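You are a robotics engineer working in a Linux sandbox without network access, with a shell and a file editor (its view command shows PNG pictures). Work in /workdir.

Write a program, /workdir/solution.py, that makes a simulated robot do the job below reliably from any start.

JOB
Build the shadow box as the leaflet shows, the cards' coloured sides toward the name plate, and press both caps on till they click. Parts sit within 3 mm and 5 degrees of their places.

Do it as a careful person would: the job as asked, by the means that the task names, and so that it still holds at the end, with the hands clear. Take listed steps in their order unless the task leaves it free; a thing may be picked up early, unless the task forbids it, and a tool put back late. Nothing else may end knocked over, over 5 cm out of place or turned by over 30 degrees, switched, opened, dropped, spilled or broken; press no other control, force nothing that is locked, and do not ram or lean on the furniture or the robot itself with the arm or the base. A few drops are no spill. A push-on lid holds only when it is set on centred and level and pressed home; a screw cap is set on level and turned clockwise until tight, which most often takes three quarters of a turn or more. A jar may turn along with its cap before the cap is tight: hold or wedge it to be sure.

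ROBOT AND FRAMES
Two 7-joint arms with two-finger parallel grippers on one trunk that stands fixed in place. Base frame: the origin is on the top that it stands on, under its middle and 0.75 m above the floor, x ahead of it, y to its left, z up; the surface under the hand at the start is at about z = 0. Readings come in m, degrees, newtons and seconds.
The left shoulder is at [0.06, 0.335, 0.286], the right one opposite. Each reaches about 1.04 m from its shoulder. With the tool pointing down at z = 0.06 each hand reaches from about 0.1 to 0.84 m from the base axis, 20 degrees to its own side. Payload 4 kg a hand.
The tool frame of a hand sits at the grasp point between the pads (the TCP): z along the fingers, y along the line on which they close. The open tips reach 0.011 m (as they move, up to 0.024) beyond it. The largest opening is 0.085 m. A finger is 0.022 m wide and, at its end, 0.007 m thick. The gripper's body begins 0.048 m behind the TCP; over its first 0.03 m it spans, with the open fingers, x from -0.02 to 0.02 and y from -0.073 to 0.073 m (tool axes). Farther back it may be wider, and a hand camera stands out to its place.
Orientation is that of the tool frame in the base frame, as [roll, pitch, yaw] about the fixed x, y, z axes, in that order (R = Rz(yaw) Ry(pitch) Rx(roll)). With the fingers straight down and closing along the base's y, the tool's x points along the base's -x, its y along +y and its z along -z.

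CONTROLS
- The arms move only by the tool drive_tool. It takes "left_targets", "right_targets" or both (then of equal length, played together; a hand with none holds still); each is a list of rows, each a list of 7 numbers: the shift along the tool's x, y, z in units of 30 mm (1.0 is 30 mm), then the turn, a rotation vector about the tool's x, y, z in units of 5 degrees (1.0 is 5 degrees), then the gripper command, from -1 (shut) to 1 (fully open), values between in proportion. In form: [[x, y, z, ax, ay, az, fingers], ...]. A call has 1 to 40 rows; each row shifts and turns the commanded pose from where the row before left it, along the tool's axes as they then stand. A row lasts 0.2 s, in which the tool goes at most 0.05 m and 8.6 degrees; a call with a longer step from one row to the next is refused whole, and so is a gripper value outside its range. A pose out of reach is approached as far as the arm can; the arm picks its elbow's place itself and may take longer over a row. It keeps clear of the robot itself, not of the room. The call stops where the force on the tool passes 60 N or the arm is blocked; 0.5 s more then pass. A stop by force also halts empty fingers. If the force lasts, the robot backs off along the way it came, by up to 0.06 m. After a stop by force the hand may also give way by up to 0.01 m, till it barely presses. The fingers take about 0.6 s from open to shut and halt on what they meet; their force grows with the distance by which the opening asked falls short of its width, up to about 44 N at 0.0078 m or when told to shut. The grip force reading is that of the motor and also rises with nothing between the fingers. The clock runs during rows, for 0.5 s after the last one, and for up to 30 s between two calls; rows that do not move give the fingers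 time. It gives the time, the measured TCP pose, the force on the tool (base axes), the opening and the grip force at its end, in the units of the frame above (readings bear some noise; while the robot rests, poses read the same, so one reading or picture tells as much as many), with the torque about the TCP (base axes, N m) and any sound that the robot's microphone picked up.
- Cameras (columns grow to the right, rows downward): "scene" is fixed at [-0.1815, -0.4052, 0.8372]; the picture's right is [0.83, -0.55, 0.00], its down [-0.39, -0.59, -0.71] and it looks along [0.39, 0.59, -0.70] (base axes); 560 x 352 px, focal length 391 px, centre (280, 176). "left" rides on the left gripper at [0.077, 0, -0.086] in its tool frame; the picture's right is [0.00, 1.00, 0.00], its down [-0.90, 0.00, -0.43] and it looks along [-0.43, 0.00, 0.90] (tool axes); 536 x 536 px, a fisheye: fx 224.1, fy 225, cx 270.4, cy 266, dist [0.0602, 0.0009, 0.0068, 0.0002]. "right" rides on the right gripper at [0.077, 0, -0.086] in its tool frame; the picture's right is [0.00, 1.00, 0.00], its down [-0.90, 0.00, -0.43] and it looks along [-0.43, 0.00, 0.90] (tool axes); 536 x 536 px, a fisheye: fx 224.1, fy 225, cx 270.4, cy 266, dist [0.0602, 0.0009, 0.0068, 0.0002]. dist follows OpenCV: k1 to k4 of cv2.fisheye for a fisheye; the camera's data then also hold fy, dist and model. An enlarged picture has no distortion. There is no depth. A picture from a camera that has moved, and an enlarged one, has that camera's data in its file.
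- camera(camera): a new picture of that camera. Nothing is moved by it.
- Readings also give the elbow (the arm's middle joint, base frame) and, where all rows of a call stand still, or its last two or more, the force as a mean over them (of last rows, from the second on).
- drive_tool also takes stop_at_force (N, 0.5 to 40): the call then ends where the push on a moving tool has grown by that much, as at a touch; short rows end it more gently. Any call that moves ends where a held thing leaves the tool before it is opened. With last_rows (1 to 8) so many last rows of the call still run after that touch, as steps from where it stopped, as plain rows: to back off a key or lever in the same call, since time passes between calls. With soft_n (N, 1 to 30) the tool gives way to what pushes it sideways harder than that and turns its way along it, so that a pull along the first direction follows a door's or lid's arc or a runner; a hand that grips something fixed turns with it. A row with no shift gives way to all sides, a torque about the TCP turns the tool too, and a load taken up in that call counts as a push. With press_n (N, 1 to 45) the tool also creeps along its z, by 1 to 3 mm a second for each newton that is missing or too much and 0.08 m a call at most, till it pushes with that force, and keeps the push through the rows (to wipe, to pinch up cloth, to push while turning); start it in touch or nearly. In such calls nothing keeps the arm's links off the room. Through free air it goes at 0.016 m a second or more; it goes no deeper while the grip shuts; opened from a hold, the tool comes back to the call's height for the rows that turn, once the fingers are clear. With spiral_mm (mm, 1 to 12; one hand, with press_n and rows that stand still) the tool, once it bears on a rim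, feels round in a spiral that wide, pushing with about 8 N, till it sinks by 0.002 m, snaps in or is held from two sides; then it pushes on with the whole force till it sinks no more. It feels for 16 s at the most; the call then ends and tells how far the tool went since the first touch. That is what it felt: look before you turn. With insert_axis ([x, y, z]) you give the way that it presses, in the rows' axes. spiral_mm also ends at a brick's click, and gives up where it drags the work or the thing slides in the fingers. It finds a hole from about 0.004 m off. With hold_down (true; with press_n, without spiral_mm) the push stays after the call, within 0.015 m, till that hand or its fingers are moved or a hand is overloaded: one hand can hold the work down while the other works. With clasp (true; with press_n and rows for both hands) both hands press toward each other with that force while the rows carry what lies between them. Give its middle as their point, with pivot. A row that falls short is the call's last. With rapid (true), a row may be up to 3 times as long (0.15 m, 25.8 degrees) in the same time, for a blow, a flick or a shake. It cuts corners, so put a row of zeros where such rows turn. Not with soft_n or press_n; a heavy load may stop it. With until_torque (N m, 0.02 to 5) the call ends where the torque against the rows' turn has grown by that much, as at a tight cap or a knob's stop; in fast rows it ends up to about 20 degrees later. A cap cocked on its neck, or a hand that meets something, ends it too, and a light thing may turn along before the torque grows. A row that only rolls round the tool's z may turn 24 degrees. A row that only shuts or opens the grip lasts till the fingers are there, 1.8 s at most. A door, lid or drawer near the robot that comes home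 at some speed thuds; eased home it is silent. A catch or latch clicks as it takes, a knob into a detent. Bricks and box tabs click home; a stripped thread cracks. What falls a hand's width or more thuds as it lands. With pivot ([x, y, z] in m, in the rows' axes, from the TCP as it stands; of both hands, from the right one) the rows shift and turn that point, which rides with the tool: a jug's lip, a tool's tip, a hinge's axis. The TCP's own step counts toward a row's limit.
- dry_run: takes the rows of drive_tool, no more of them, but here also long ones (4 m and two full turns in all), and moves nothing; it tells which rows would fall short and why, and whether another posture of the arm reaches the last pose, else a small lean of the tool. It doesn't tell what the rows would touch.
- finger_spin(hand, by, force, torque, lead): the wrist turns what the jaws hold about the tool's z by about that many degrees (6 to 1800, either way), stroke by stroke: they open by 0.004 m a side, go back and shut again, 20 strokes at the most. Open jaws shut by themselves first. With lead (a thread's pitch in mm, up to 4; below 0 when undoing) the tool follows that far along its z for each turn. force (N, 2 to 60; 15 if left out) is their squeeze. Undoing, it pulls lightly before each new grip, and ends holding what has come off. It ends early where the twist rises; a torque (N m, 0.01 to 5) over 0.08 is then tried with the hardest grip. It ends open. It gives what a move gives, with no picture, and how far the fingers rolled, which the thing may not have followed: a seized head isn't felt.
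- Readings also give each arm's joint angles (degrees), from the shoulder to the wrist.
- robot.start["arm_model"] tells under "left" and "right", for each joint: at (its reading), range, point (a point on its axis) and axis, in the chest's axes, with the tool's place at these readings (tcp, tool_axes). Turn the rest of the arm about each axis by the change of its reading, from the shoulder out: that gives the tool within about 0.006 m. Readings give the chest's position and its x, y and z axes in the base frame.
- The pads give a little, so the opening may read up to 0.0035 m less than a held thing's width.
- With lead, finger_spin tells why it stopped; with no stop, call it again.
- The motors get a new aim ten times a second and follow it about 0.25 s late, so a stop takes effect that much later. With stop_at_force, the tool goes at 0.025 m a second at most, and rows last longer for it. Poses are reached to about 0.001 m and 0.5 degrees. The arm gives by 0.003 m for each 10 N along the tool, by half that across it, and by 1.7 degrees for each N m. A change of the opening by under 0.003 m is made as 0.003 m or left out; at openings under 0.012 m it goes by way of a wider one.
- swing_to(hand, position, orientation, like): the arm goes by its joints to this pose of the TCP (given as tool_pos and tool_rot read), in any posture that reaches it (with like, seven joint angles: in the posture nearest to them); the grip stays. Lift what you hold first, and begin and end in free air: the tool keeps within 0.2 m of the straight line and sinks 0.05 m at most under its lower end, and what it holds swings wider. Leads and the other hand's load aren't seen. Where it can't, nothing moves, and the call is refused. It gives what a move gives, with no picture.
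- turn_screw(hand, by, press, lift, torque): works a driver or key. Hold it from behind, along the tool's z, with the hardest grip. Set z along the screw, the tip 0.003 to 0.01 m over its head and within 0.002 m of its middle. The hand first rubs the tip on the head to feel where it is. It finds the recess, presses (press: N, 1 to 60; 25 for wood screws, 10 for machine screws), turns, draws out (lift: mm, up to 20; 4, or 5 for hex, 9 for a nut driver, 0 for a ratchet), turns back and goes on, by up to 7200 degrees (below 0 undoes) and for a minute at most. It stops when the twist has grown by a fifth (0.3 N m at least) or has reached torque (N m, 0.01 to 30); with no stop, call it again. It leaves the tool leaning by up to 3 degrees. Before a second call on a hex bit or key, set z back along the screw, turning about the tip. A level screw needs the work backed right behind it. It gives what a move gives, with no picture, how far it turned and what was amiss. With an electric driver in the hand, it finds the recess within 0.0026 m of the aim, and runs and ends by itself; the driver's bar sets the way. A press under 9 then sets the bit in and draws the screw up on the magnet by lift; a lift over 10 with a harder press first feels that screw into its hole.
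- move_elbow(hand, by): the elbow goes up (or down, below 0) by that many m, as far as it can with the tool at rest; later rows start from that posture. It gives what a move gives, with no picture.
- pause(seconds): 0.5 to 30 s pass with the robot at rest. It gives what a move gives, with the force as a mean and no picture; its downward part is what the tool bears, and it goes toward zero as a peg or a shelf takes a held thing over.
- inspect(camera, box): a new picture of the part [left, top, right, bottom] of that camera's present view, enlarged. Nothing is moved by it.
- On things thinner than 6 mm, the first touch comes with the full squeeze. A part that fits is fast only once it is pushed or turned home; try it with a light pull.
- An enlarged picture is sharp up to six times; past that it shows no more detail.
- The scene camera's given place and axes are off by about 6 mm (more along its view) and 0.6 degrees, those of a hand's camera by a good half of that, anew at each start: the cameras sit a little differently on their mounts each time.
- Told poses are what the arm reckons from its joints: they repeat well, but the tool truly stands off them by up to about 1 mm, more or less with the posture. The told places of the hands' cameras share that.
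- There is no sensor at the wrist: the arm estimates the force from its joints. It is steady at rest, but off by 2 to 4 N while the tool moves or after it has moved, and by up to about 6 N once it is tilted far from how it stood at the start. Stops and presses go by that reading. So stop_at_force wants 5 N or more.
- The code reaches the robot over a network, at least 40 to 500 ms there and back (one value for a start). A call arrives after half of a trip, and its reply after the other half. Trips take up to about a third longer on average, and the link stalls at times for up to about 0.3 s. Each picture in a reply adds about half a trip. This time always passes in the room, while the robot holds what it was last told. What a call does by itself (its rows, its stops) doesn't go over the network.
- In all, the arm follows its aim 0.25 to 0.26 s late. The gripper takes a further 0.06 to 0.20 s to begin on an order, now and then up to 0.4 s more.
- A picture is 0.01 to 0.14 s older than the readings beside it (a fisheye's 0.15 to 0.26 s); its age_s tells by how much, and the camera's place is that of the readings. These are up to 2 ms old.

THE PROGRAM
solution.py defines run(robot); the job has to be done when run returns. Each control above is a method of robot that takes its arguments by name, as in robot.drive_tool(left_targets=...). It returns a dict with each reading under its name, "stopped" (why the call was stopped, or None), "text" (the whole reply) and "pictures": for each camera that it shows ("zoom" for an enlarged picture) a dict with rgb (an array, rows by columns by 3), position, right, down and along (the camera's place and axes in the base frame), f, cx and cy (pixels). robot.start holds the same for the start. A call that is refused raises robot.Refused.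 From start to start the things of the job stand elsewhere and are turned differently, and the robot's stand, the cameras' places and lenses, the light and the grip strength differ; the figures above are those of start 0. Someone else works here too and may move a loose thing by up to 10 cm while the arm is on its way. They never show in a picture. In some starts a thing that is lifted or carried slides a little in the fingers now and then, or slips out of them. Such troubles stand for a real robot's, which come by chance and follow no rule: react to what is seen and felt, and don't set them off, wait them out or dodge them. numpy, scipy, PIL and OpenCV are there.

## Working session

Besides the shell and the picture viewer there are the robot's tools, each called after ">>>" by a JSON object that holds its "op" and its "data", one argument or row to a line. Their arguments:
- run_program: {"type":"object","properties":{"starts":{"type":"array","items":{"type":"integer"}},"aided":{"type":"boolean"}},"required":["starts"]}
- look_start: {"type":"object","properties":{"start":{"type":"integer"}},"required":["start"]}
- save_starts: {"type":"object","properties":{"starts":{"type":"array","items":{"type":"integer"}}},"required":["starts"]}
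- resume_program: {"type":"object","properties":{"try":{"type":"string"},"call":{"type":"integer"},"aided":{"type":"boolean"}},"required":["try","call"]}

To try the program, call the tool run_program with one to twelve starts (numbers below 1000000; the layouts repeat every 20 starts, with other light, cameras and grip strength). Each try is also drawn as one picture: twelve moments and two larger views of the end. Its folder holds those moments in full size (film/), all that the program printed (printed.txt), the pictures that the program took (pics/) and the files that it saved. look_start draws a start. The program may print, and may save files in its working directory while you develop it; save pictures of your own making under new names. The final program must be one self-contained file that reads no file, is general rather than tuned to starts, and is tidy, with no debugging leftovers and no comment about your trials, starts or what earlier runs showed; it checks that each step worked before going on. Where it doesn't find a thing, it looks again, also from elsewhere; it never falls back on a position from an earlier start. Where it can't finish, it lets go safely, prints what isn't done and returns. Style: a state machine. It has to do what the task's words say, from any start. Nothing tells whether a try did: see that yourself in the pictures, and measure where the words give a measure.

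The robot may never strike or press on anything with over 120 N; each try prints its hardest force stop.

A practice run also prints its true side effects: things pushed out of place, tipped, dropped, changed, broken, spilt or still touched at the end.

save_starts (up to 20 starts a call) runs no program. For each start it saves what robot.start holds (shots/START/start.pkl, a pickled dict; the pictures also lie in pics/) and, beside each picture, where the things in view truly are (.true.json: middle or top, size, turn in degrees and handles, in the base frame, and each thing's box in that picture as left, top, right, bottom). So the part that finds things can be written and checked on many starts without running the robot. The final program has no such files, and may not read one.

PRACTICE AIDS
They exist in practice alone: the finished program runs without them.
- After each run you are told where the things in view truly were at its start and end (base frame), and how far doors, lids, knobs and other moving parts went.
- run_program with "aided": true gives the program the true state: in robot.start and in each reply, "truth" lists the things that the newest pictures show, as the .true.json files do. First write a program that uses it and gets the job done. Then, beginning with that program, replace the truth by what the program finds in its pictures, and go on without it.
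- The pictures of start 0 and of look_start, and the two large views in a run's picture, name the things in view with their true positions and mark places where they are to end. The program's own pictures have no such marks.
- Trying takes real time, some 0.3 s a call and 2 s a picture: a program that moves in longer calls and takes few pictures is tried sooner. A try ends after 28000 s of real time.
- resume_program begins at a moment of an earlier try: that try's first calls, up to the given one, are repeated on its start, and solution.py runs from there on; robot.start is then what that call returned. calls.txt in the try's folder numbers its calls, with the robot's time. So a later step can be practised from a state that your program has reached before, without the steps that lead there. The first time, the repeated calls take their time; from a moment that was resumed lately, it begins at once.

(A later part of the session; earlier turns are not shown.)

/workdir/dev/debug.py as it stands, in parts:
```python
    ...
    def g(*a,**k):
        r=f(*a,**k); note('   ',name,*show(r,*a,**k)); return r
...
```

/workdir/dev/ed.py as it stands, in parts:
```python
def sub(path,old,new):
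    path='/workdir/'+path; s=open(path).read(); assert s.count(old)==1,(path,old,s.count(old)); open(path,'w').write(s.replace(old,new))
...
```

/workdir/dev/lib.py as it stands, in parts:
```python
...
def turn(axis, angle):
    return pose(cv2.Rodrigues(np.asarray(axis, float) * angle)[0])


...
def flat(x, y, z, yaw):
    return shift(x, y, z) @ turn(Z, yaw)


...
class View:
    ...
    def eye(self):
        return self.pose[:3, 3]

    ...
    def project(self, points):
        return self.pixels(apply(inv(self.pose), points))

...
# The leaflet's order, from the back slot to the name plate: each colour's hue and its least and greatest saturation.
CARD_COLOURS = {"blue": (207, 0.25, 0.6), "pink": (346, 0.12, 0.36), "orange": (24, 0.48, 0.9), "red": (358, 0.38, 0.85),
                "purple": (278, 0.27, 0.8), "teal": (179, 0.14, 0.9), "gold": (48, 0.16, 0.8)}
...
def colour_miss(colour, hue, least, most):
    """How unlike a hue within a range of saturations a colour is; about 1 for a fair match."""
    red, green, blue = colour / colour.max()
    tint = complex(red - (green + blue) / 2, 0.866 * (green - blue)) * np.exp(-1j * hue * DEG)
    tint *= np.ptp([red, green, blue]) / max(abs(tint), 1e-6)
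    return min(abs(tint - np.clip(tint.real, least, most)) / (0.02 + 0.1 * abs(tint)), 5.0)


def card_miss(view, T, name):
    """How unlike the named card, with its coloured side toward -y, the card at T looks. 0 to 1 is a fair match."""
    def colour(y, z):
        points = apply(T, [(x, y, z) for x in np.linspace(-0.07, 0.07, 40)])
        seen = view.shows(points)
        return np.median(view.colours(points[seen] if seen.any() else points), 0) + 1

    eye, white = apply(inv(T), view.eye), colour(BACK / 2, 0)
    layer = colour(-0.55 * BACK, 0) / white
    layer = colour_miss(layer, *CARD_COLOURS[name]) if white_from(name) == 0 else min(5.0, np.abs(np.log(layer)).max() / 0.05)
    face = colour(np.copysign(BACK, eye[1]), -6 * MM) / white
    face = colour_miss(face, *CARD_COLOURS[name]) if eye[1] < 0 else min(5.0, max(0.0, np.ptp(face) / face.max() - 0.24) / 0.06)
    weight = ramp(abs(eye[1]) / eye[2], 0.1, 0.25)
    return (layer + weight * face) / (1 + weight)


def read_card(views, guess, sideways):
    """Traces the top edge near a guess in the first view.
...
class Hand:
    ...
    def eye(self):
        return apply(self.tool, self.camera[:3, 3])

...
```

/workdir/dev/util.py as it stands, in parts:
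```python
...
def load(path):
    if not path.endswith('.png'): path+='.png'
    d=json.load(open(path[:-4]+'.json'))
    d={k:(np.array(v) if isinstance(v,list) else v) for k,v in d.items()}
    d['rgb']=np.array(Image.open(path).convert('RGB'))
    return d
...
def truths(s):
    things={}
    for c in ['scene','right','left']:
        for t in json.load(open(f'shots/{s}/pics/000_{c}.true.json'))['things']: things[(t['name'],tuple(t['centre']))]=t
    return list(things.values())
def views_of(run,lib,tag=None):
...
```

```bash
cd /workdir && cat src/45_parts.py; cat dev/debug.py dev/exp4.py dev/build.sh dev/smoke.py dev/t_cardplan.py dev/t_face.py dev/util.py
```

```text
# ------------------------------------------------------------------ the roof
# Its axes: x along the handle, the origin in the middle of the plate's underside.

ROOF_HALF, ROOF_THICKNESS, HOLE_RADIUS = np.array([98, 72]) * MM, 6 * MM, 3.9 * MM
HANDLE_HALF, HANDLE_TOP = np.array([34, 7.7]) * MM, 24 * MM
ROOF_REST, ROOF_TOP = 16 * MM, WALL_TOP + ROOF_THICKNESS
ROOF_RIM = np.array([(*ROOF_HALF * (x, y), 0) for x in (-1, -0.5, 0, 0.5, 1) for y in (-1, 0, 1) if max(abs(x), abs(y)) == 1])


def roof_layers(rest):
    """The looks of the roof where it rests at that height."""
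    return [(rest + HANDLE_TOP, "wood", 0.5, [(-0.032, 0.032, -0.006, 0.006)]),
            (rest, "pale", 0.5, [(-0.09, 0.09, 0.025, 0.065), (-0.09, 0.09, -0.065, -0.025),
                                 (-0.09, -0.05, -0.03, 0.03), (0.05, 0.09, -0.03, 0.03)]),
            (rest + HANDLE_TOP, "wood", -0.3, [(-0.045, 0.045, 0.012, 0.02), (-0.045, 0.045, -0.02, -0.012),
                                               (-0.05, -0.041, -0.02, 0.02), (0.041, 0.05, -0.02, 0.02)])]


def handle_outline(eye):
    return box_outline((*-HANDLE_HALF, ROOF_THICKNESS), (*HANDLE_HALF, HANDLE_TOP), eye, LESS_WARM, 2 * MM)


def roof_outline(eye):
    plate = box_outline((*-ROOF_HALF, 0), (*ROOF_HALF, ROOF_THICKNESS), eye, ANY_STEP, 4 * MM)
    plate = plate[np.abs(plate[:, 5]) < 0.5]
    handle = handle_outline(eye)
    return np.vstack([plate, handle[::3]] + [ring(np.array([x, 0, ROOF_THICKNESS]), HOLE_RADIUS, ANY_STEP, 12) for x in (-PIN_X, PIN_X)])


def lock_roof(view, guess):
    """The roof's pose from a level guess; it may lie aslant, one edge on the table. None where no roof fits."""
    yaws, rest = yaw_of(guess) + np.arange(-20, 21, 2) * DEG, guess[2, 3]
    level = raised(search(view, roof_layers(rest), yaws, around(guess, 0.14), cell=1.5 * MM)[0][1], rest)
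    handle = shift(z=HANDLE_TOP)
    starts = [level @ handle @ turn(axis, 8 * DEG) @ inv(handle) for axis in (0 * X, X, -X, Y, -Y)]
    T, share = fit_outline(view, roof_outline, starts, [8 * MM] * 3 + [5 * DEG] * 3, (8, 6, 4, 2.5, 1.5, 1, 0.7), least=1.5)
    return T if share > 0.55 else None


# ------------------------------------------------------------------ the board that the roof and the caps come on
# Its axes: y along its two rails, the origin on the table under its middle.

BOARD_TOP, RAIL_TOP = 8 * MM, 16 * MM
BOARD_LAYERS = [(BOARD_TOP, "wood", 1.0, [(-0.1, 0.1, -0.1, 0.1)]),
                (BOARD_TOP, "wood", -0.5, [(-0.13, 0.13, 0.115, 0.13), (-0.13, 0.13, -0.13, -0.115),
                                           (0.115, 0.13, -0.13, 0.13), (-0.13, -0.115, -0.13, 0.13)])]
RAIL_EDGES = np.vstack([edge((x + side * 0.004, -0.045, RAIL_TOP), (x + side * 0.004, 0.085, RAIL_TOP), side * X, DARKER)
                        for x in (-0.06, 0.06) for side in (-1, 1)])


def board_outline(eye):
    plate = box_outline((-0.105, -0.11, 0), (0.105, 0.11, BOARD_TOP), eye, LESS_WARM, 6 * MM)
    return np.vstack([plate[np.abs(plate[:, 5]) < 0.5], RAIL_EDGES])


def lock_board(view, near):
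    """The pose of the board that lies under or beside a pose. None where no board fits."""
    guess = search(view, BOARD_LAYERS, np.arange(0, 90, 2) * DEG, around(near, 0.3), cell=3 * MM)[0][1]
    starts = [guess @ turn(Z, quarter * np.pi / 2) for quarter in range(4)]
    T, share = fit_outline(view, board_outline, starts, [6 * MM, 6 * MM, 2 * MM, 0, 0, 3 * DEG], (8, 5, 3, 2), least=1.2)
    note('board', share, untwist(T) * S6)
    return levelled(T, 0) if share > 0.55 else None


# ------------------------------------------------------------------ the caps
# A cap's axes: z from its open end to its crown, the origin in the middle of the open end.

CAP_RADIUS, CAP_SHOULDER, CAP_HEIGHT, CAP_CROWN = 9 * MM, 16 * MM, 20 * MM, 5 * MM
CAP_CORNERS = box_corners((-CAP_RADIUS, -CAP_RADIUS, 0), (CAP_RADIUS, CAP_RADIUS, CAP_HEIGHT))
CAP_BOX = box_corners((-0.017, -0.017, -0.008), (0.017, 0.017, 0.028))
CAP_LAYERS = [(14 * MM, "gold", 1.0, [(-0.008, 0.008, -0.008, 0.008)]),
              (14 * MM, "gold", -0.7, [(-0.02, 0.02, 0.016, 0.02), (-0.02, 0.02, -0.02, -0.016),
                                       (0.016, 0.02, -0.02, 0.02), (-0.02, -0.016, -0.02, 0.02)])]


def turned_outline(eye, radius, shoulder, crown, height):
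    """The silhouette of a brass cylinder with a bevelled top, and the rim of its crown."""
    profile = [(0, 0), (radius, 0), (radius, shoulder), (crown, height), (0, height)]
    outward = ring(0 * Z, 1, ANY_STEP, 40)[:, 6:9]
    normals = [unit(outward * (z1 - z0) + Z * (r0 - r1)) for (r0, z0), (r1, z1) in zip(profile, profile[1:])]
    facing = [np.sum(normal * (eye - outward * r - Z * z), 1) > 0 for normal, (r, z) in zip(normals, profile)]
    edges = []
    for i in (1, 2, 3):
        rim = ring(profile[i][1] * Z, profile[i][0], BLUER, 40)
        rim[:, 6:9] = np.where(facing[i][:, None], normals[i - 1], normals[i])
        edges.append(rim[facing[i - 1] != facing[i]])
    edges.append(ring(height * Z, crown, ANY_STEP, 40)[facing[2] & facing[3]])
    if np.hypot(*eye[:2]) > 2 * radius:
        for side in (-1, 1):
            angle = np.arctan2(eye[1], eye[0]) + side * np.arccos(radius / np.hypot(*eye[:2]))
            out = np.array([np.cos(angle), np.sin(angle), 0])
            edges.append(edge(radius * out, radius * out + shoulder * Z, out, BLUER, radius / 6))
    return np.vstack(edges)


def cap_outline(eye):
    return turned_outline(eye, CAP_RADIUS, CAP_SHOULDER, CAP_CROWN, CAP_HEIGHT)


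def pin_outline(eye):
    """The part of a pin that stands above the roof."""
    edges = turned_outline(eye, 3 * MM, PIN_TOP - ROOF_TOP - 2 * MM, 2 * MM, PIN_TOP - ROOF_TOP)
    return edges[edges[:, 2] > 0.5 * MM]


def fit_cap(view, starts, first_reach=3, tilt=4 * DEG, sideways=4 * MM):
    slack = [sideways, sideways, 4 * MM, tilt, tilt, 0]
    return fit_outline(view, cap_outline, starts, slack, (first_reach, 2, 1.2, 0.7, 0.45), least=2.0)


def rested(view, T):
    """The pose of a cap seen at T, given that it stands or lies on the table or on the board. A lying cap's y points up."""
    if tilt_of(T) < 45 * DEG:
        axes, height = turn(Z, yaw_of(T))[:3, :3], CAP_HEIGHT / 2
    else:
        axis, height = unit(T[:3, 2] * [1, 1, 0]), CAP_RADIUS
        axes = np.column_stack([np.cross(Z, axis), Z, axis])
    middle = apply(T, CAP_HEIGHT / 2 * Z)
    ground = BOARD_TOP if middle[2] - height > 2 * MM else 0.0
    return pose(axes, view.on_level(view.project(middle), ground + height)) @ shift(z=-CAP_HEIGHT / 2)


def lock_cap(view, spot, yaw):
    """The pose of the cap near a spot, lying or else standing at that yaw. None where no cap fits."""
    found = search(view, CAP_LAYERS, [0], around(shift(*spot), 0.05), count=2, cell=MM)
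    score, place = max(found, key=lambda hit: hit[0] - 20 * np.linalg.norm(hit[1][:3, 3] - spot))
    lying, fits = [turn(Z, heading) @ turn(Y, np.pi / 2) for heading in np.arange(0, 360, 30) * DEG], []
    for ground in (0, BOARD_TOP):
        centre = shift(*view.on_level(view.project(place[:3, 3] + CAP_LAYERS[0][0] * Z), ground + CAP_RADIUS))
        fits.append(fit_cap(view, [centre @ R @ shift(z=-CAP_RADIUS) for R in lying], tilt=12 * DEG))
        fits += [fit_cap(view, [centre @ flat(0, 0, -CAP_RADIUS, yaw)], first_reach) for first_reach in (2, 4)]
    T, share = max(fits, key=lambda fit: fit[1])
    note('cap shares', sorted(round(float(f[1]), 2) for f in fits)[::-1][:6], untwist(T) * S6)
    return rested(view, T) if share > 0.55 and share + score > 1.1 else None


# ---- development only
import pickle, time, traceback
S6=np.array([1e3,1e3,1e3,57.3,57.3,57.3])
np.set_printoptions(suppress=True,linewidth=170,precision=2)
VIEWS=[]; TAG=['']; LOG=open('log.txt','w'); JOB=[None]
def note(*a): print(*a,file=LOG,flush=True)
def thing(r,name): return [t for t in r['truth'] if t['name']==name]
_look=Hand.look
def look(self,points=None):
    before=self.tool; v=_look(self,points); j=JOB[0]; import sys
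    VIEWS.append(dict(by=[sys._getframe(k).f_code.co_name for k in (1,2)],crept=untwist(inv(before)@self.tool)*S6,side=self.side,pose=v.pose,tool=v.tool,gap=v.gap,tag=TAG[0],f=v.focal[0],clock=self.readings['clock'],
        job=dict(frame=j.frame,part={k:x for k,x in vars(j.part).items() if k not in('twin','seats','refused')} if j.open_parts else None,seat=j.plan.seat if j.plan else None) if j else None, grip=j.plan.grip if j and j.plan else None))
    VIEWS[-1]=pickle.loads(pickle.dumps(VIEWS[-1]))
    note('   view',len(VIEWS)-1,self.side); pickle.dump(VIEWS,open('views.pkl','wb')); return v
Hand.look=look
def spy(name,show):
    f=globals()[name]
    def g(*a,**k):
        r=f(*a,**k); note('   ',name,*show(r,*a,**k)); return r
    globals()[name]=g
#spy('fit_outline',lambda r,views,outline,start,*a,**k:(getattr(outline,'__name__',''),untwist(inv(start)@r[0])*S6,round(r[1],2)))
spy('search',lambda r,*a,**k:[(round(float(s),2),T[:2,3]*1e3,round(yaw_of(T)/DEG)) for s,T in r])
spy('solve_mount',lambda r,told,frame,tools,sights:(untwist(inv(told)@r[0])*S6,r[1][:2,3]*1e3,round(yaw_of(r[1])/DEG,2),[untwist(inv(r[1]@shift(z=WALL_TOP))@t@r[0]@s@shift(z=WALL_TOP))*S6 for t,s in zip(tools,sights)] if len(tools)==4 else ''))
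spy('make_plans',lambda r,*a:(len(r),[(p.hand.side,untwist(p.grip@FINGERS_DOWN)*S6,round(p.spin/DEG),p.detour,p.stand_off,p.let_go_height) for p in r[:1]]))
_drive=Hand.drive
def drive(self,poses,**o):
    h=self.heard; r=_drive(self,poses,**o)
    if r or o or self.heard[len(h):]: note('    drive',self.side,o,r and r[:90],'F',self.reading('contact_force'),'gap',self.gap,'err',untwist(inv(poses[-1])@self.tool)*S6,self.heard[len(h):])
    return r
Hand.drive=drive
spy('lock_roof',lambda r,*a:(None if r is None else untwist(r)*S6,))
spy('lock_cap',lambda r,*a:(None if r is None else untwist(r)*S6,))
SKIP=0
def step(state):
    job=JOB[0]; TAG[0]=state.__name__; note(TAG[0],job.part.name if job.open_parts else '',job.hands[0].readings['clock'])
def run(robot):
    job=Job(robot); JOB[0]=job
    for c in job.cards[:SKIP]: c.fitted=True
    job.run()
#!/bin/bash
# build.sh [extra files...]: concatenates the sources into solution.py
cd /workdir; cat src/[0-9]*.py "$@" > solution.py
"""Runs solution.py's state machine on a fake robot; perception runs on junk pictures and its results are overridden."""
import sys,pickle,os,random,time; sys.path.insert(0,'/workdir/dev'); sys.path.insert(0,'/workdir')
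os.chdir('/workdir'); from util import truths
s=int(sys.argv[1]) if len(sys.argv)>1 else 8; P=float(sys.argv[2]) if len(sys.argv)>2 else 0
random.seed(int(sys.argv[3]) if len(sys.argv)>3 else 0)
start=pickle.load(open(f'shots/{s}/start.pkl','rb')); TR=truths(s); os.makedirs('/tmp/smoke',exist_ok=True); os.chdir('/tmp/smoke')
import solution as L; from solution import *
g=lambda n:[t for t in TR if n in t['name']]
f=g('frame')[0]; FRAME=flat(*f['centre'][:2],0,f['yaw']*DEG)@shift(y=0.011)
CARDS={n:flat(*g(n+' ')[0]['centre'][:2],STAND_TOP,g(n+' ')[0]['yaw']*DEG) for n in CARD_NAMES if n not in('gold','teal')}
for n,k in(('gold','gold window'),('teal','teal ridge')): CARDS[n]=flat(*g(k)[0]['centre'][:2],STAND_TOP,g(k)[0]['yaw']*DEG)
ROOF=flat(*g('frosted')[0]['centre'][:2],ROOF_REST,g('frosted')[0]['yaw']*DEG)
CAPS=[shift(*t['centre'])@(turn(Z,0.05)@turn(X,np.pi/2) if t['centre'][2]<0.0095 else np.eye(4))@shift(z=-0.01) for t in g('pin cap')]
JOBS=[]; init=Job.__init__
def ini(self,r): init(self,r); JOBS.append(self)
Job.__init__=ini
bad=lambda:random.random()<P
class R:
    class Refused(Exception): pass
    def __init__(self):
        self.start=start; self.T={h:pose(Rotation.from_euler('xyz',start[h+'_tool_rot'],degrees=True).as_matrix(),start[h+'_tool_pos']) for h in('left','right')}; self.gap={'left':.085,'right':.085}
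    def reply(self,**k):
        r=dict(stopped=None,text='',clock=0,pictures={}); r.update(k)
        for h,T in self.T.items(): r.update({h+'_tool_pos':T[:3,3].tolist(),h+'_tool_rot':Rotation.from_matrix(T[:3,:3]).as_euler('xyz',degrees=True).tolist(),h+'_finger_gap':self.gap[h]})
        for h in JOBS[0].hands:
            e=h.kinematics.postures(self.T[h.side])[1]
            if len(e): r[h.side+'_elbow']=e[len(e)//2].tolist()
        return r
    def drive_tool(self,left_targets=None,right_targets=None,**o):
        h='left' if left_targets else 'right'; rows=left_targets or right_targets; assert 1<=len(rows)<=40
        stop='stopped by force' if 'stop_at_force' in o and bad() else None
        for r in rows[:1] if stop else rows:
            r=np.array(r); assert np.linalg.norm(r[:3])*.03<=.05 and np.linalg.norm(r[3:6])*5<=8.6 and abs(r[6])<=1,r
            self.T[h]=self.T[h]@twist(np.r_[r[:3]*.03,r[3:6]*5*DEG]); j=JOBS[0]
            self.gap[h]=max((r[6]+1)/2*.085,j.part.width if j.open_parts and (j.part.held is not None or TAG[0]=='pick') and not (r[6]==-1 and self.gap[h]==0) else 0)
        if rows[-1][6]==-1 and random.random()<P/6: self.gap[h]=0; stop='the held thing left'
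        return self.reply(stopped=stop,**({'heard':'snap'} if 'press_n' in o and not bad() else {}))
    def dry_run(self,**k): return dict(text='fine')
    def pause(self,**k): return self.reply()
    def swing_to(self,hand,position,orientation,like): self.T[hand]=pose(Rotation.from_euler('xyz',orientation,degrees=True).as_matrix(),position); return self.reply()
    def camera(self,camera): return self.reply(pictures={camera:start['pictures'][camera]})
    def inspect(self,camera,box):
        assert box[2]>box[0] and box[3]>box[1],box; return self.reply(pictures={'zoom':start['pictures'][camera]})
seen=set()
def over(name,fn):
    orig=getattr(L,name)
    def w(*a,**k):
        key=(name,sys._getframe(1).f_code.co_name)
        if key not in seen: seen.add(key); orig(*a,**k)
        return fn(*a,**k)
    setattr(L,name,w)
def srch(view,layers,yaws,area,count=1,cell=0):
    if layers is L.FRAME_LAYERS: return [(1,FRAME)]
    if layers is L.CAP_LAYERS: return [(1,levelled(c,0)) for c in CAPS]
    if layers[0][1]=='line': return [(1,levelled(CARDS['gold'],0))]
    return [(1,levelled(ROOF,0))]
def rc(views,guess,sideways):
    n=min(CARDS,key=lambda n:apart(CARDS[n],guess)[0]); b=bad()
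    if sideways>0.005: return {m:(5. if b else 0,guess) for m in CARD_NAMES}
    return {m:(0 if m==n and apart(CARDS[n],guess)[1]<1 else 5.,guess) for m in CARD_NAMES}
over('search',srch); over('read_card',rc); over('standing_cards',lambda v,st:[T for n,T in CARDS.items() if not bad()])
over('fit_outline',lambda v,o,st,*a,**k:(st[0],0.0 if bad() else 1.0))
over('fit_corners',lambda v,gs,c,*a:(gs@turn(Y,0.1) if bad() else gs,np.ones(len(c),bool)))
over('lock_frame',lambda *a,**k:None if bad() else FRAME); over('lock_roof',lambda v,g:None if bad() else ROOF if g[2,3]<0.1 else raised(FRAME,WALL_TOP))
over('lock_board',lambda *a:None if bad() else flat(*g('roof board')[0]['centre'][:2],0,g('roof board')[0]['yaw']*DEG)); over('rested',lambda v,T:T)
over('lock_cap',lambda v,sp,*a,**k:None if bad() else min(CAPS,key=lambda c:np.linalg.norm(c[:2,3]-sp[:2])))
t=time.time(); L.run(R()); print('smoke ok',round(time.time()-t))
import sys,pickle,time; sys.path.insert(0,'dev')
from util import *; from lib import *; import lib
S6=np.array([1e3,1e3,1e3,57.3,57.3,57.3]); np.set_printoptions(suppress=True,linewidth=170,precision=0)
class R: pass
ORDER='red teal pink gold orange purple blue'.split()
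def setup(s):
    r=R(); r.start=pickle.load(open(f'shots/{s%20}/start.pkl','rb')); job=Job(r); T=truths(s%20)
    g=lambda n:[t for t in T if n in t['name']]
    f=g('frame')[0]; frame=flat(*f['centre'][:2],0,f['yaw']*DEG)@shift(y=0.011)
    st=g('card stand')[0]; stand=flat(*st['centre'][:2],STAND_TOP,st['yaw']*DEG)
    if s>=20:
        rs=np.random.RandomState(s); sx=rs.choice([0.275,0.275,0.275,0.33,0.377])+rs.uniform(-.004,.004); fy=rs.uniform(-0.09,0.15)
        frame=flat(max(0.178,sx-rs.uniform(0,0.135)),fy,0,rs.uniform(-np.pi,np.pi))@shift(y=0.011); stand=flat(sx,fy+rs.uniform(.23,.31),STAND_TOP,rs.uniform(-105,-73)*DEG)
    job.room.parts_end=max(stand[0,3]+0.15,frame[0,3]+0.1)
    for c in job.cards: c.pose=stand@shift(y=(ORDER.index(c.colour)-3)*STAND_PITCH)
    return job,frame
if __name__=='__main__':
  for s in range(int(sys.argv[1]),int(sys.argv[2])):
    job,frame=setup(s); out=[]; t0=time.time()
    for c in job.cards:
        if s>=20 and c.colour not in('red','teal','pink','blue'): continue
        P=make_plans(job.hands,c,frame)
        if not P: out.append(c.colour+' NONE'+str(c.pose[:2,3]*1e3)+str(frame[:2,3]*1e3)+'%.0f'%(yaw_of(frame)/DEG)); continue
        pl=P[0]; h=pl.hand; sr=h.strain(pl.route(frame),h.obstacles(False))[0]
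        Tt=c.pose@pl.grip; eye=apply(pl.grip,CAMERA_PLACE)
        if abs(eye[0])>(0.1 if s<20 else 0.14) or pl.let_go_height or sr>(0.7 if s<20 else 1.5):
            out.append(f"{c.colour[:3]} {h.side[0]} l{tilt_of(pl.grip@FINGERS_DOWN)/DEG:.0f} e{eye[0]*1e3:.0f} s{sr:.1f} h{pl.let_go_height*1e3:.0f} n{len(P)}")
    if out: print(s,' | '.join(out))
import sys,pickle,time,os; sys.path.insert(0,'dev')
from util import *; import lib; from lib import *
np.set_printoptions(suppress=True,linewidth=200,precision=2)
for run in sys.argv[1:]:
    s=int(run.split('start')[1])%20; TR=truths(s); g=lambda n:[t for t in TR if n in t['name']]
    true={n:(lambda t:flat(*t['centre'][:2],STAND_TOP,t['yaw']*DEG))([t for t in g(n+' ') if 'card' in t['name']][0]) for n in CARD_NAMES}
    if run.endswith("020_start50"): continue
    V=views_of(run,lib); a=[i for i in range(len(V)-1) if all(V[k].tag=='find_cards' and V[k].dist is None and V[k].eye[2]<0.45 and V[k].focal[0]<700 for k in(i,i+1))][0]
    blue=[];backs=[]
    for v in V[a:a+2]:
        for n,T in true.items():
            G=read_card([v],T,3*MM)[n][1]; eye=apply(inv(G),v.eye)
            def colour(y,z):
                P=apply(G,[(x,y,z) for x in np.linspace(-.07,.07,40)]); s=v.shows(P); return np.median(v.colours(P[s] if s.any() else P),0)+1
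            f=colour(np.copysign(BACK,eye[1]),-6*MM)/colour(BACK/2,0); b=(f[2]-f[0])/f.max()
            if abs(eye[1])/eye[2]>0.15:
                if eye[1]>0: backs.append(b)
                elif n=='blue': blue.append(b)
    print(run[5:],'blue',np.array(blue),'backs',np.array(backs))
import json,glob,numpy as np,cv2
from PIL import Image
def load(path):
    if not path.endswith('.png'): path+='.png'
    d=json.load(open(path[:-4]+'.json'))
    d={k:(np.array(v) if isinstance(v,list) else v) for k,v in d.items()}
    d['rgb']=np.array(Image.open(path).convert('RGB'))
    return d
def save(path,im): Image.fromarray(np.clip(im,0,255).astype(np.uint8)).save(path)
def bundle(V,Ts,g,free,model,reaches,lib,pose_sigma=None,tol=0.4):
    """joint fit of geometry g[free] (mm) and one pose per view"""
    MM=1e-3; nf=len(free); g=g.copy(); Ts=list(Ts)
    for reach in reaches:
        M=[]
        for v,T in zip(V,Ts):
            eye=lib.apply(lib.inv(T),v.eye); found,normal,good=lib.find_edges(v,T,model(g,eye),reach*MM); M.append((eye,found,normal,good))
        for it in range(4):
            N=nf+6*len(V); A=np.eye(N)*1e-3; b=np.zeros(N); allr=[]
            for i,(v,T,(eye,found,normal,good)) in enumerate(zip(V,Ts,M)):
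                def res(x):
                    gg=g.copy(); gg[free]+=x[:nf]
                    return np.sum((v.project(lib.apply(T@lib.twist(x[nf:]*MM),model(gg,eye)[:,:3]))-found)*normal,-1)[good]
                r=res(np.zeros(nf+6)); J=np.column_stack([(res(e*1e-3)-r)/1e-3 for e in np.eye(nf+6)])
                w=1/(1+(r/(tol*max(1,reach)))**2); idx=np.r_[np.arange(nf),nf+6*i+np.arange(6)]
                A[np.ix_(idx,idx)]+=J.T@(J*w[:,None]); b[idx]+=J.T@(w*r); allr.append(r)
            x=-np.linalg.solve(A,b); g[free]+=x[:nf]; Ts=[T@lib.twist(x[nf+6*i:][:6]*MM) for i,T in enumerate(Ts)]
        print(reach,g.round(2).tolist(),np.median(np.abs(np.concatenate(allr))).round(3))
    return g,Ts
def truths(s):
    things={}
    for c in ['scene','right','left']:
        for t in json.load(open(f'shots/{s}/pics/000_{c}.true.json'))['things']: things[(t['name'],tuple(t['centre']))]=t
    return list(things.values())
def views_of(run,lib,tag=None):
    import pickle,os
    meta=pickle.load(open(run+'/views.pkl','rb'))
    fs=[f for f in sorted(glob.glob(run+'/pics/*.png')) if not os.path.basename(f).startswith('000_')]
    out=[];j=0
    for m in meta:
        while True:
            f=fs[j]; j+=1; d=json.load(open(f[:-4]+'.json'))
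            if np.linalg.norm(np.array(d['position'])-m['pose'][:3,3])<0.015 and ('f' not in m or abs(m['f']-d['f'])<0.2) and not (m['tag']!='over' and 'dist' in d and 'f' not in m): break
        if tag is None or m['tag'].startswith(tag):
            v=lib.View(load(f),m['pose'],m['tool'],m['gap']); v.tag=m['tag']; v.file=f; v.meta=m; out.append(v)
    return out
def overlay(v,pts,scale=2,crop=None):
    im=cv2.resize(v.image[...,:3],None,fx=scale,fy=scale,interpolation=cv2.INTER_CUBIC).clip(0,255).astype(np.uint8).copy()
    for p in v.project(pts): cv2.circle(im,tuple(int(round(x)) for x in np.clip((p+0.5)*scale-0.5,-9,9999)),1,(0,255,0) ,-1)
    return im
```

```bash
cd /workdir && ls start0/pics shots/0/pics && python -c "
import json
for t in json.load(open('shots/0/pics/000_scene.true.json'))['things']: print(t)
" && cat dev/show.py dev/lg.py dev/ed.py
```

```text
shots/0/pics:
000_left.json
000_left.png
000_left.true.json
000_right.json
000_right.png
000_right.true.json
000_scene.json
000_scene.png
000_scene.true.json

start0/pics:
000_left.json
000_left.png
000_right.json
000_right.png
000_scene.json
000_scene.png
{'name': 'shadow box frame', 'centre': [0.217, 0.128, 0.071], 'size': [0.196, 0.166, 0.142], 'yaw': 79.0, 'tilt': 0, 'foot_top_z': [0.0, 0.143], 'box': [253, 165, 342, 267]}
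{'name': 'blue sky card', 'centre': [0.383, 0.44, 0.063], 'size': [0.16, 0.003, 0.11], 'yaw': -84.0, 'tilt': 0, 'foot_top_z': [0.008, 0.118], 'box': [268, 104, 301, 155]}
{'name': 'pink ridge card', 'centre': [0.239, 0.424, 0.063], 'size': [0.16, 0.003, 0.11], 'yaw': -84.0, 'tilt': 0, 'foot_top_z': [0.008, 0.118], 'box': [231, 120, 264, 174]}
{'name': 'orange ridge card', 'centre': [0.311, 0.432, 0.063], 'size': [0.16, 0.003, 0.11], 'yaw': -84.0, 'tilt': 0, 'foot_top_z': [0.008, 0.118], 'box': [250, 112, 283, 164]}
{'name': 'red ridge card', 'centre': [0.168, 0.416, 0.063], 'size': [0.16, 0.003, 0.11], 'yaw': -84.0, 'tilt': 0, 'foot_top_z': [0.008, 0.118], 'box': [220, 138, 245, 185]}
{'name': 'purple ridge card', 'centre': [0.347, 0.436, 0.063], 'size': [0.16, 0.003, 0.11], 'yaw': -84.0, 'tilt': 0, 'foot_top_z': [0.008, 0.118], 'box': [259, 108, 292, 159]}
{'name': 'teal ridge card', 'centre': [0.204, 0.42, 0.063], 'size': [0.16, 0.003, 0.11], 'yaw': -84.0, 'tilt': 0, 'foot_top_z': [0.008, 0.118], 'box': [221, 125, 255, 179]}
{'name': 'gold window card', 'centre': [0.275, 0.428, 0.063], 'size': [0.16, 0.003, 0.11], 'yaw': -84.0, 'tilt': 0, 'foot_top_z': [0.008, 0.118], 'box': [240, 116, 274, 169]}
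{'name': 'frosted roof', 'centre': [0.329, -0.141, 0.028], 'size': [0.196, 0.144, 0.024], 'yaw': -85.0, 'tilt': 0, 'foot_top_z': [0.016, 0.04], 'box': [350, 237, 428, 330]}
{'name': 'gold pin cap', 'centre': [0.235, -0.22, 0.018], 'size': [0.018, 0.018, 0.02], 'yaw': -64.0, 'tilt': 0, 'foot_top_z': [0.008, 0.028], 'box': [391, 323, 401, 334]}
{'name': 'gold pin cap', 'centre': [0.22, -0.181, 0.018], 'size': [0.018, 0.018, 0.02], 'yaw': -85.0, 'tilt': 0, 'foot_top_z': [0.008, 0.028], 'box': [374, 312, 383, 323]}
{'name': 'shadow box leaflet', 'centre': [0.542, 0.144, 0.133], 'size': [0.42, 0.193, 0.265], 'yaw': -89.0, 'tilt': 0, 'foot_top_z': [0.0, 0.265], 'box': [314, 65, 468, 229]}
{'name': 'roof board', 'centre': [0.304, -0.144, 0.008], 'size': [0.21, 0.22, 0.016], 'yaw': -85.0, 'tilt': 0, 'foot_top_z': [0.0, 0.016], 'box': [328, 236, 429, 340]}
{'name': 'teal t-shirt', 'centre': [0.275, 0.681, 0.032], 'corners': [[0.176, 0.725, 0.002], [0.345, 0.581, 0.004], [0.376, 0.63, 0.004], [0.227, 0.799, 0.008]], 'top_z': 0.111, 'own_corners': [[0.354, 0.685, 0.001], [0.282, 0.677, 0.001], [0.225, 0.779, 0.001], [0.329, 0.604, 0.001]], 'lies_open': 0.2, 'neck': [0.191, 0.704, 0.005], 'box': [207, 92, 250, 133]}
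{'name': 'card stand', 'centre': [0.275, 0.428, 0.015], 'size': [0.18, 0.25, 0.03], 'yaw': -84.0, 'tilt': 0, 'foot_top_z': [0.0, 0.03], 'box': [220, 130, 305, 191]}
import sys,pickle,glob,os,json; sys.path.insert(0,'dev')
from util import *; import lib
# show.py run cols size view-indices...
V=views_of('runs/'+sys.argv[1],lib); cols=int(sys.argv[2]); size=int(sys.argv[3])
ims=[cv2.resize(V[int(i)].image[...,:3],(size,size),interpolation=cv2.INTER_AREA) for i in sys.argv[4:]]
while len(ims)%cols: ims.append(ims[0]*0)
save('/tmp/m.png',np.vstack([np.hstack(ims[i:i+cols]) for i in range(0,len(ims),cols)]))
import sys,re
L=open(f'/workdir/runs/{sys.argv[1]}/log.txt').read().split('\n'); t0,t1=float(sys.argv[2]),float(sys.argv[3]); t=0; tb=False; out=[]
for l in L:
    if l.startswith('Traceback'): tb=True
    if tb:
        if 'Trouble:' in l and not l.startswith(' '): tb=False; l='!! '+l.split('Trouble:')[1][:90]
        else: continue
    m=re.match(r'^[a-z_]+ [a-z]+( [a-z]+)? ([\d.]+)$',l)
    if m and not l.startswith(('gap','short','press')): t=float(m.group(2))
    if l.startswith('next_part') or not l.strip() or not t0<=t<=t1: continue
    if l.startswith('    drive') and ' None F' in l and 'snap' not in l and len(sys.argv)<5: continue
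    if l.startswith('   view'): out[-1:]=[(out[-1] if out else '')+' v'+l.split()[1]]; continue
    l=re.sub(r'(\.\d\d)\d+',r'\1',l); l=re.sub(r' +',' ',l).replace('the force on the tool changed by as much as was asked','force').replace('array','')
    out.append(l[:200])
print('\n'.join(out))
def sub(path,old,new):
    path='/workdir/'+path; s=open(path).read(); assert s.count(old)==1,(path,old,s.count(old)); open(path,'w').write(s.replace(old,new))
def between(path,a,b,new):
    path='/workdir/'+path; s=open(path).read(); i=s.index(a); j=s.index(b,i) if b else len(s); open(path,'w').write(s[:i]+new+s[j:])
```

View /workdir/runs/020_start49/film.png

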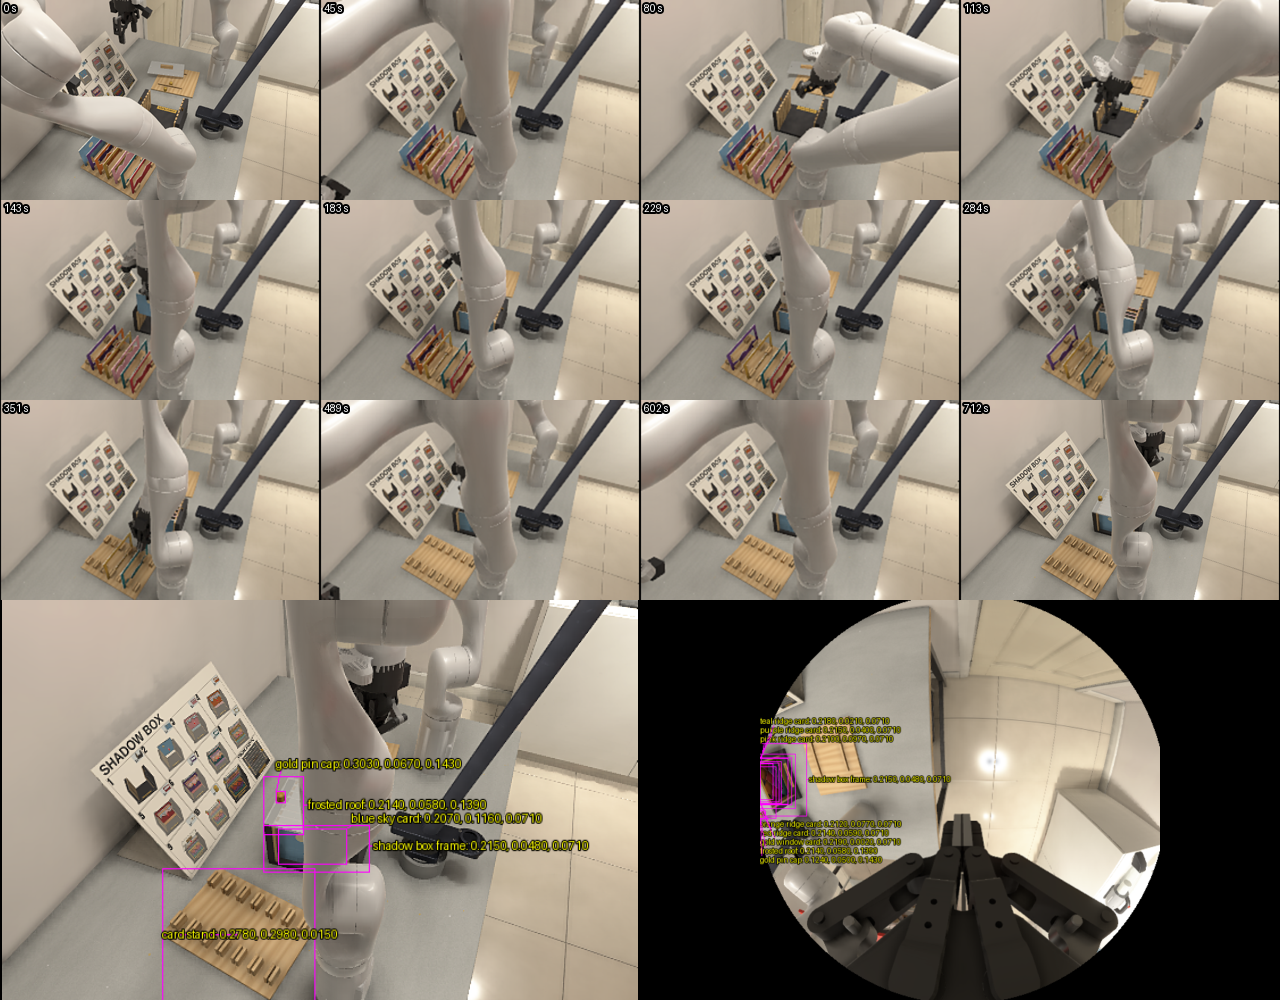

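```bash
cd /workdir && python dev/lg.py 020_start50 250 420 | head -70; cat dev/mklib.sh; python dev/show.py 020_start49 3 420 12 13 14
```

```text
carry orange card 256.4
line_up orange card 262.2 v32
frame [-0.46 0.15 0. 0. 0. -0.01] 0.98 v33
card held [ 0.01 0.13 0.13 -0.09 -0.57 0.1 ] [ True True] 1.0 bottom [ 1.04 -0.12 -0.39]
insert_card orange card 267.5
short 0.34 v34
card held [ 0.01 -0.18 0.02 0.07 0.3 -0.11] [ True] 0.96 bottom [-0.54 0.04 0.3 ]
short 0.04
let_go orange card 278.9
check_seat orange card 284.1 v35
card read [-0. -0.14 0. 0. 0. -0.09] [5. 5. 0.07 3.32 5. 5. 3.21]
card seen [ 0. -0.14 0.48 -0. -0. -0.09] [ True]
reach red card 285.4
 make_plans 6 [('right', ([54.2 , 0. , 8.69, -0. , 19. , 0. ]), -175, 0, 0.04, 0.0)]
pick red card 304.8 v36
card read [ 0. 0.39 0. 0. 0. -0.12] [5.48 3.47 3.24 0.09 5. 5. 5. ]
card seen [-0.88 0.39 0.22 0. 0.12 -0.12] [ True True]
gap 0.00
carry red card 318.2
line_up red card 324.0 v37
frame [ 0.62 -0.47 0. 0. 0. -0.01] 0.91 v38
card held [ 0. 0.03 0.7 0.01 -0.45 0.04] [ True True] 0.99 bottom [0.81 0.08 0.95]
insert_card red card 329.1
short -0.01 v39
card held [ 0. 0.03 -0.02 0.1 0.13 -0.02] [ True] 0.93 bottom [-0.23 0.19 -0.09]
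short 0.90
let_go red card 340.6
check_seat red card 345.6 v40
card read [0. 0.44 0. 0. 0. 0.19] [5. 3.38 3.16 0.16 5. 5. 5. ]
card seen [ 0. 0.44 -0.08 0. -0. 0.19] [ True]
reach purple card 346.9
 make_plans 6 [('left', ([-28. , -0. , 10. , -0. , -0. , 180.01]), -175, 0, 0.04, 0.0)]
pick purple card 372.3 v41
card read [-0.01 0.04 0. 0. 0. -0.13] [5.32 5. 5. 5. 0.64 5. 5. ]
card seen [-0.79 0.04 0.15 -0. -0.07 -0.13] [ True True]
gap 0.00
carry purple card 384.5
 drive left {} stopped in row 4 (left hand): the held thing left the tool; the commanded pose is now the F [ 0.4 0.3 -1.2] gap 0.0 err [-218.48 -58.21 -0.68 0.42 -0.48 -151.16] thud
!! the left hand was stopped: stopped in row 4 (left hand): the held thing left the tool; th
look_again purple card 385.9
find_cards purple card 389.1 v42 v43 v44
edge [ 1.37 71.24 0. 0. 0. 0.2 ] [4.31 3.27 3.87 3.87 3.87 0.83 1.35] v45
edge [ 1.49 -0.2 0. 0. 0. -0.09] [3.97 4.36 2.78 4.61 4.69 4.69 0.54] v46
 search (0.44, ([275. , 272.5]), -102) (0.41, ([277.5, 287.5]), -102) (0.41, ([272.5, 257.5]), -102) (0.39, ([205. , 287.5]), 78) (0.37, ([202.5, 272.5]), 78) (0.36, ([270. , 242.5]), -100) (0.36, ([2 v47
 search (0.49, ([275. , 272.5]), -101) v48 v49 v50
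edge [-1.84 0.48 0. 0. 0. -0.09] [3.4 3.51 3.27 3.55 3.56 3.56 0.84] v51
edge [ -1.65 -71.51 0. 0. 0. -0.08] [3.32 2.82 2.82 2.82 2.82 0.54 1.3 ] v52
 search (0.51, ([275., 275.]), -100) (0.49, ([205. , 287.5]), 80) (0.47, ([272.5, 260. ]), -100) (0.47, ([277.5, 290. ]), -100) (0.46, ([207.5, 302.5]), 80) (0.46, ([202.5, 272.5]), 80) (0.43, ([270., v53
 search (0.52, ([275., 275.]), -101) v54 v55 v56
edge [ 1. -70.91 0. 0. 0. 0.2 ] [2.83 2.83 2.83 2.83 2.83 0.57 1.39] v57
edge [ 0.57 0.87 0. 0. 0. -0.09] [2.8 3.26 3.32 3.57 3.57 3.57 0.57] v58
 search (0.48, ([275., 265.]), -102) (0.46, ([277.5, 280. ]), -100) (0.46, ([272.5, 250. ]), 78) (0.45, ([257.5, 177.5]), -6) (0.42, ([242.5, 180. ]), -6) (0.42, ([270., 235.]), 78) (0.42, ([272.5, 17 v59
 search (0.51, ([277., 273.]), -101) v60 v61 v62
edge [ 0.32 -72.7 0. 0. 0. 0.2 ] [4.19 2.79 2.79 2.79 2.79 1.22 1.34] v63
edge [-0.61 -1.57 0. 0. 0. -0.08] [2.52 3.35 3.26 3.49 3.5 3.5 0.49] v64
 search (0.45, ([250. , 182.5]), -4) (0.45, ([270., 180.]), -4) (0.44, ([285., 180.]), -4) (0.43, ([300. , 177.5]), -6) (0.42, ([235. , 182.5]), -4) (0.41, ([277.5, 192.5]), 162) (0.41, ([252.5, 205.  v65
 search (0.39, ([316. , 271.5]), -12) v66 v67 v68
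 search (0.35, ([260., 25.]), -6) (0.34, ([245. , 27.5]), -4) (0.33, ([230. , 27.5]), -4) (0.32, ([275., 25.]), -4) (0.3, ([290. , 22.5]), -6) (0.3, ([215., 30.]), -6) (0.28, ([200., 30.]), -4) (0.28, v69
 search (0.31, ([246.5, 129. ]), 22) v70 v71
!! it isn't on the stand
cd /workdir; (cat src/[0-9]*.py; echo "def note(*a): pass"; echo "S6=np.array([1e3,1e3,1e3,57.3,57.3,57.3])") > dev/lib.py
```

View /tmp/m.png

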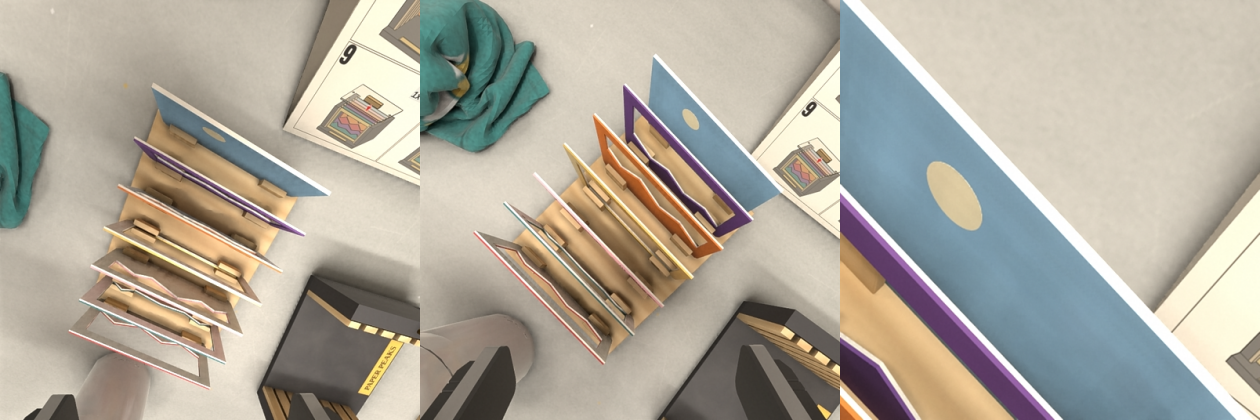

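```bash
cd /workdir && dev/mklib.sh && cp dev/lib.py dev/lib_old.py && python - <<'E'
import sys; sys.path.insert(0,'dev')
from ed import *
sub('src/42_cards.py','''    face = colour_miss(face, *CARD_COLOURS[name]) if eye[1] < 0 else min(5.0, max(0.0, np.ptp(face) / face.max() - 0.24) / 0.06)
''','''    face = colour_miss(face, *CARD_COLOURS[name]) if eye[1] < 0 else back_miss(face)
''')
sub('src/42_cards.py','''def card_miss(view''','''def back_miss(colour):
    """The same for a card's white back, which may look warm in the light from the stand, but never cool."""
    red, _, blue = colour = colour / colour.max()
    return np.clip(max((np.ptp(colour) - 0.24) / 0.06, (blue - red - 0.06) / 0.05), 0, 5)


def card_miss(view''')
sub('src/42_cards.py','"blue": (207, 0.25, 0.6)','"blue": (207, 0.18, 0.6)')
E
dev/mklib.sh; cat > dev/t_facing.py <<'E'
import sys,pickle,time,os,glob; sys.path.insert(0,'dev')
from util import *; import lib,lib_old
np.set_printoptions(suppress=True,linewidth=200,precision=2)
for run in sys.argv[1:]:
    if run.endswith("020_start50"): continue
    s=int(run.split('start')[1])%20; TR=truths(s); g=lambda n:[t for t in TR if n in t['name']]
    out=[]
    for L in (lib,):
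        true={n:(lambda t:L.flat(*t['centre'][:2],L.STAND_TOP,t['yaw']*L.DEG))([t for t in g(n+' ') if 'card' in t['name']][0]) for n in L.CARD_NAMES}
        try: V=views_of(run,L)
        except Exception as e: print(run,'ERR'); continue
        a=[i for i in range(len(V)-1) if all(V[k].tag=='find_cards' and V[k].dist is None and V[k].eye[2]<0.45 and V[k].focal[0]<700 for k in(i,i+1))][0]
        closes=[v for v in V[a+2:a+12] if v.tag=='find_cards' and v.focal[0]>700]
        row=[]
        for n,T in true.items():
            c=min(closes,key=lambda v:np.linalg.norm(v.project(T[:3,3])-v.size/2))
            m=[L.read_card([c]+V[a:a+2],T@L.turn(L.Z,y),4*L.MM) for y in (0,np.pi)]
            other=min(mm[k][0] for mm in m for k in L.CARD_NAMES if k!=n)
            row.append(f"{n[:3]} {m[0][n][0]:.1f}/{m[1][n][0]:.1f}/{other:.1f}")
        print(run[5:],' | '.join(row),flush=True)
E
python dev/t_facing.py runs/020* runs/019*
```

```text
020_start40 blu 0.4/2.3/5.6 | pin 0.1/3.7/1.7 | ora 0.1/2.2/3.2 | red 0.1/4.9/1.5 | pur 0.3/4.9/1.7 | tea 0.2/5.0/2.7 | gol 0.8/2.4/3.0
020_start42 blu 0.3/2.4/4.6 | pin 0.4/3.8/1.3 | ora 0.4/4.3/3.1 | red 0.7/5.0/1.2 | pur 1.0/4.8/1.6 | tea 1.2/5.0/2.3 | gol 0.8/2.3/2.7
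020_start43 blu 0.7/2.9/5.3 | pin 0.4/4.8/1.6 | ora 0.4/4.7/3.0 | red 0.3/5.0/1.3 | pur 0.2/4.4/3.5 | tea 1.0/5.0/2.0 | gol 0.6/2.6/2.7
020_start44 blu 0.2/2.6/4.4 | pin 0.4/4.5/1.5 | ora 0.4/5.0/3.1 | red 0.6/5.0/1.6 | pur 0.3/4.4/3.4 | tea 1.1/5.0/2.9 | gol 0.8/2.9/2.5
020_start45 blu 0.4/2.2/5.8 | pin 0.6/4.0/1.7 | ora 0.2/4.8/2.9 | red 0.5/5.0/1.4 | pur 1.2/4.9/1.5 | tea 0.4/5.0/2.6 | gol 0.7/2.1/3.1
020_start46 blu 0.2/2.5/5.6 | pin 0.3/4.6/1.5 | ora 0.1/4.7/3.2 | red 0.1/5.0/1.5 | pur 0.7/4.6/3.8 | tea 0.8/5.0/1.9 | gol 0.9/2.4/2.4
020_start49 blu 0.5/2.1/5.3 | pin 0.5/4.7/1.8 | ora 0.3/4.1/3.0 | red 0.3/5.0/1.5 | pur 1.1/4.1/2.7 | tea 1.6/5.0/2.5 | gol 0.9/2.9/2.2
020_start51 blu 0.2/2.5/4.1 | pin 0.2/4.6/1.6 | ora 0.3/4.5/3.2 | red 0.2/5.0/1.4 | pur 0.4/4.5/2.9 | tea 0.8/5.0/2.1 | gol 0.7/2.4/2.6
020_start52 blu 0.3/2.5/4.8 | pin 0.1/3.3/1.5 | ora 0.2/5.0/3.2 | red 0.1/5.0/1.5 | pur 0.7/4.9/1.8 | tea 0.5/5.0/1.9 | gol 0.2/2.5/2.3
020_start54 blu 0.2/2.6/5.4 | pin 0.5/4.5/1.4 | ora 0.3/5.0/3.1 | red 0.6/5.0/1.6 | pur 0.4/4.4/3.5 | tea 1.2/5.0/2.4 | gol 0.7/2.8/2.6
020_start58 blu 0.4/2.4/5.7 | pin 0.4/3.5/1.4 | ora 0.4/4.5/3.1 | red 0.7/5.0/1.1 | pur 1.0/4.8/1.6 | tea 0.6/5.0/1.9 | gol 0.7/2.4/2.7
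019_start21 blu 0.6/2.6/5.9 | pin 1.0/3.7/1.5 | ora 0.5/4.9/2.4 | red 1.0/5.0/1.2 | pur 1.5/4.8/1.5 | tea 0.5/5.0/2.4 | gol 1.4/2.0/2.2
019_start27 blu 0.3/2.1/5.1 | pin 0.2/3.6/1.2 | ora 0.1/4.9/2.4 | red 0.1/5.0/1.4 | pur 1.0/4.8/1.6 | tea 0.6/5.0/2.0 | gol 0.7/2.3/2.6
019_start28 blu 0.2/2.5/5.2 | pin 0.3/4.7/1.8 | ora 0.2/3.3/3.2 | red 0.2/5.0/1.5 | pur 0.7/4.5/3.6 | tea 1.3/5.0/2.0 | gol 0.9/2.4/2.5
019_start33 blu 0.9/3.2/5.3 | pin 0.6/4.5/1.8 | ora 1.2/5.0/2.8 | red 0.8/5.0/1.7 | pur 0.8/4.4/2.8 | tea 1.5/5.0/2.2 | gol 0.7/2.8/2.7
019_start35 blu 0.6/2.7/5.2 | pin 0.4/4.5/1.4 | ora 0.3/5.0/3.2 | red 0.2/5.0/1.7 | pur 0.7/4.4/3.5 | tea 0.8/5.0/1.6 | gol 1.0/2.8/2.2
019_start36 blu 0.5/2.3/3.9 | pin 1.0/3.7/1.3 | ora 0.5/5.2/2.7 | red 0.6/5.0/1.3 | pur 0.3/4.7/1.8 | tea 0.6/5.0/2.7 | gol 1.0/2.1/2.9
019_start37 blu 0.4/2.6/4.1 | pin 0.4/4.4/1.6 | ora 0.1/5.0/3.1 | red 0.2/5.0/1.7 | pur 0.3/4.4/3.3 | tea 0.9/5.0/2.4 | gol 1.0/2.8/2.1
019_start39 blu 0.4/2.4/5.5 | pin 0.0/3.5/1.7 | ora 0.5/5.0/2.4 | red 0.5/5.0/1.2 | pur 0.5/4.8/1.5 | tea 1.2/5.0/2.2 | gol 0.7/2.2/3.3
```

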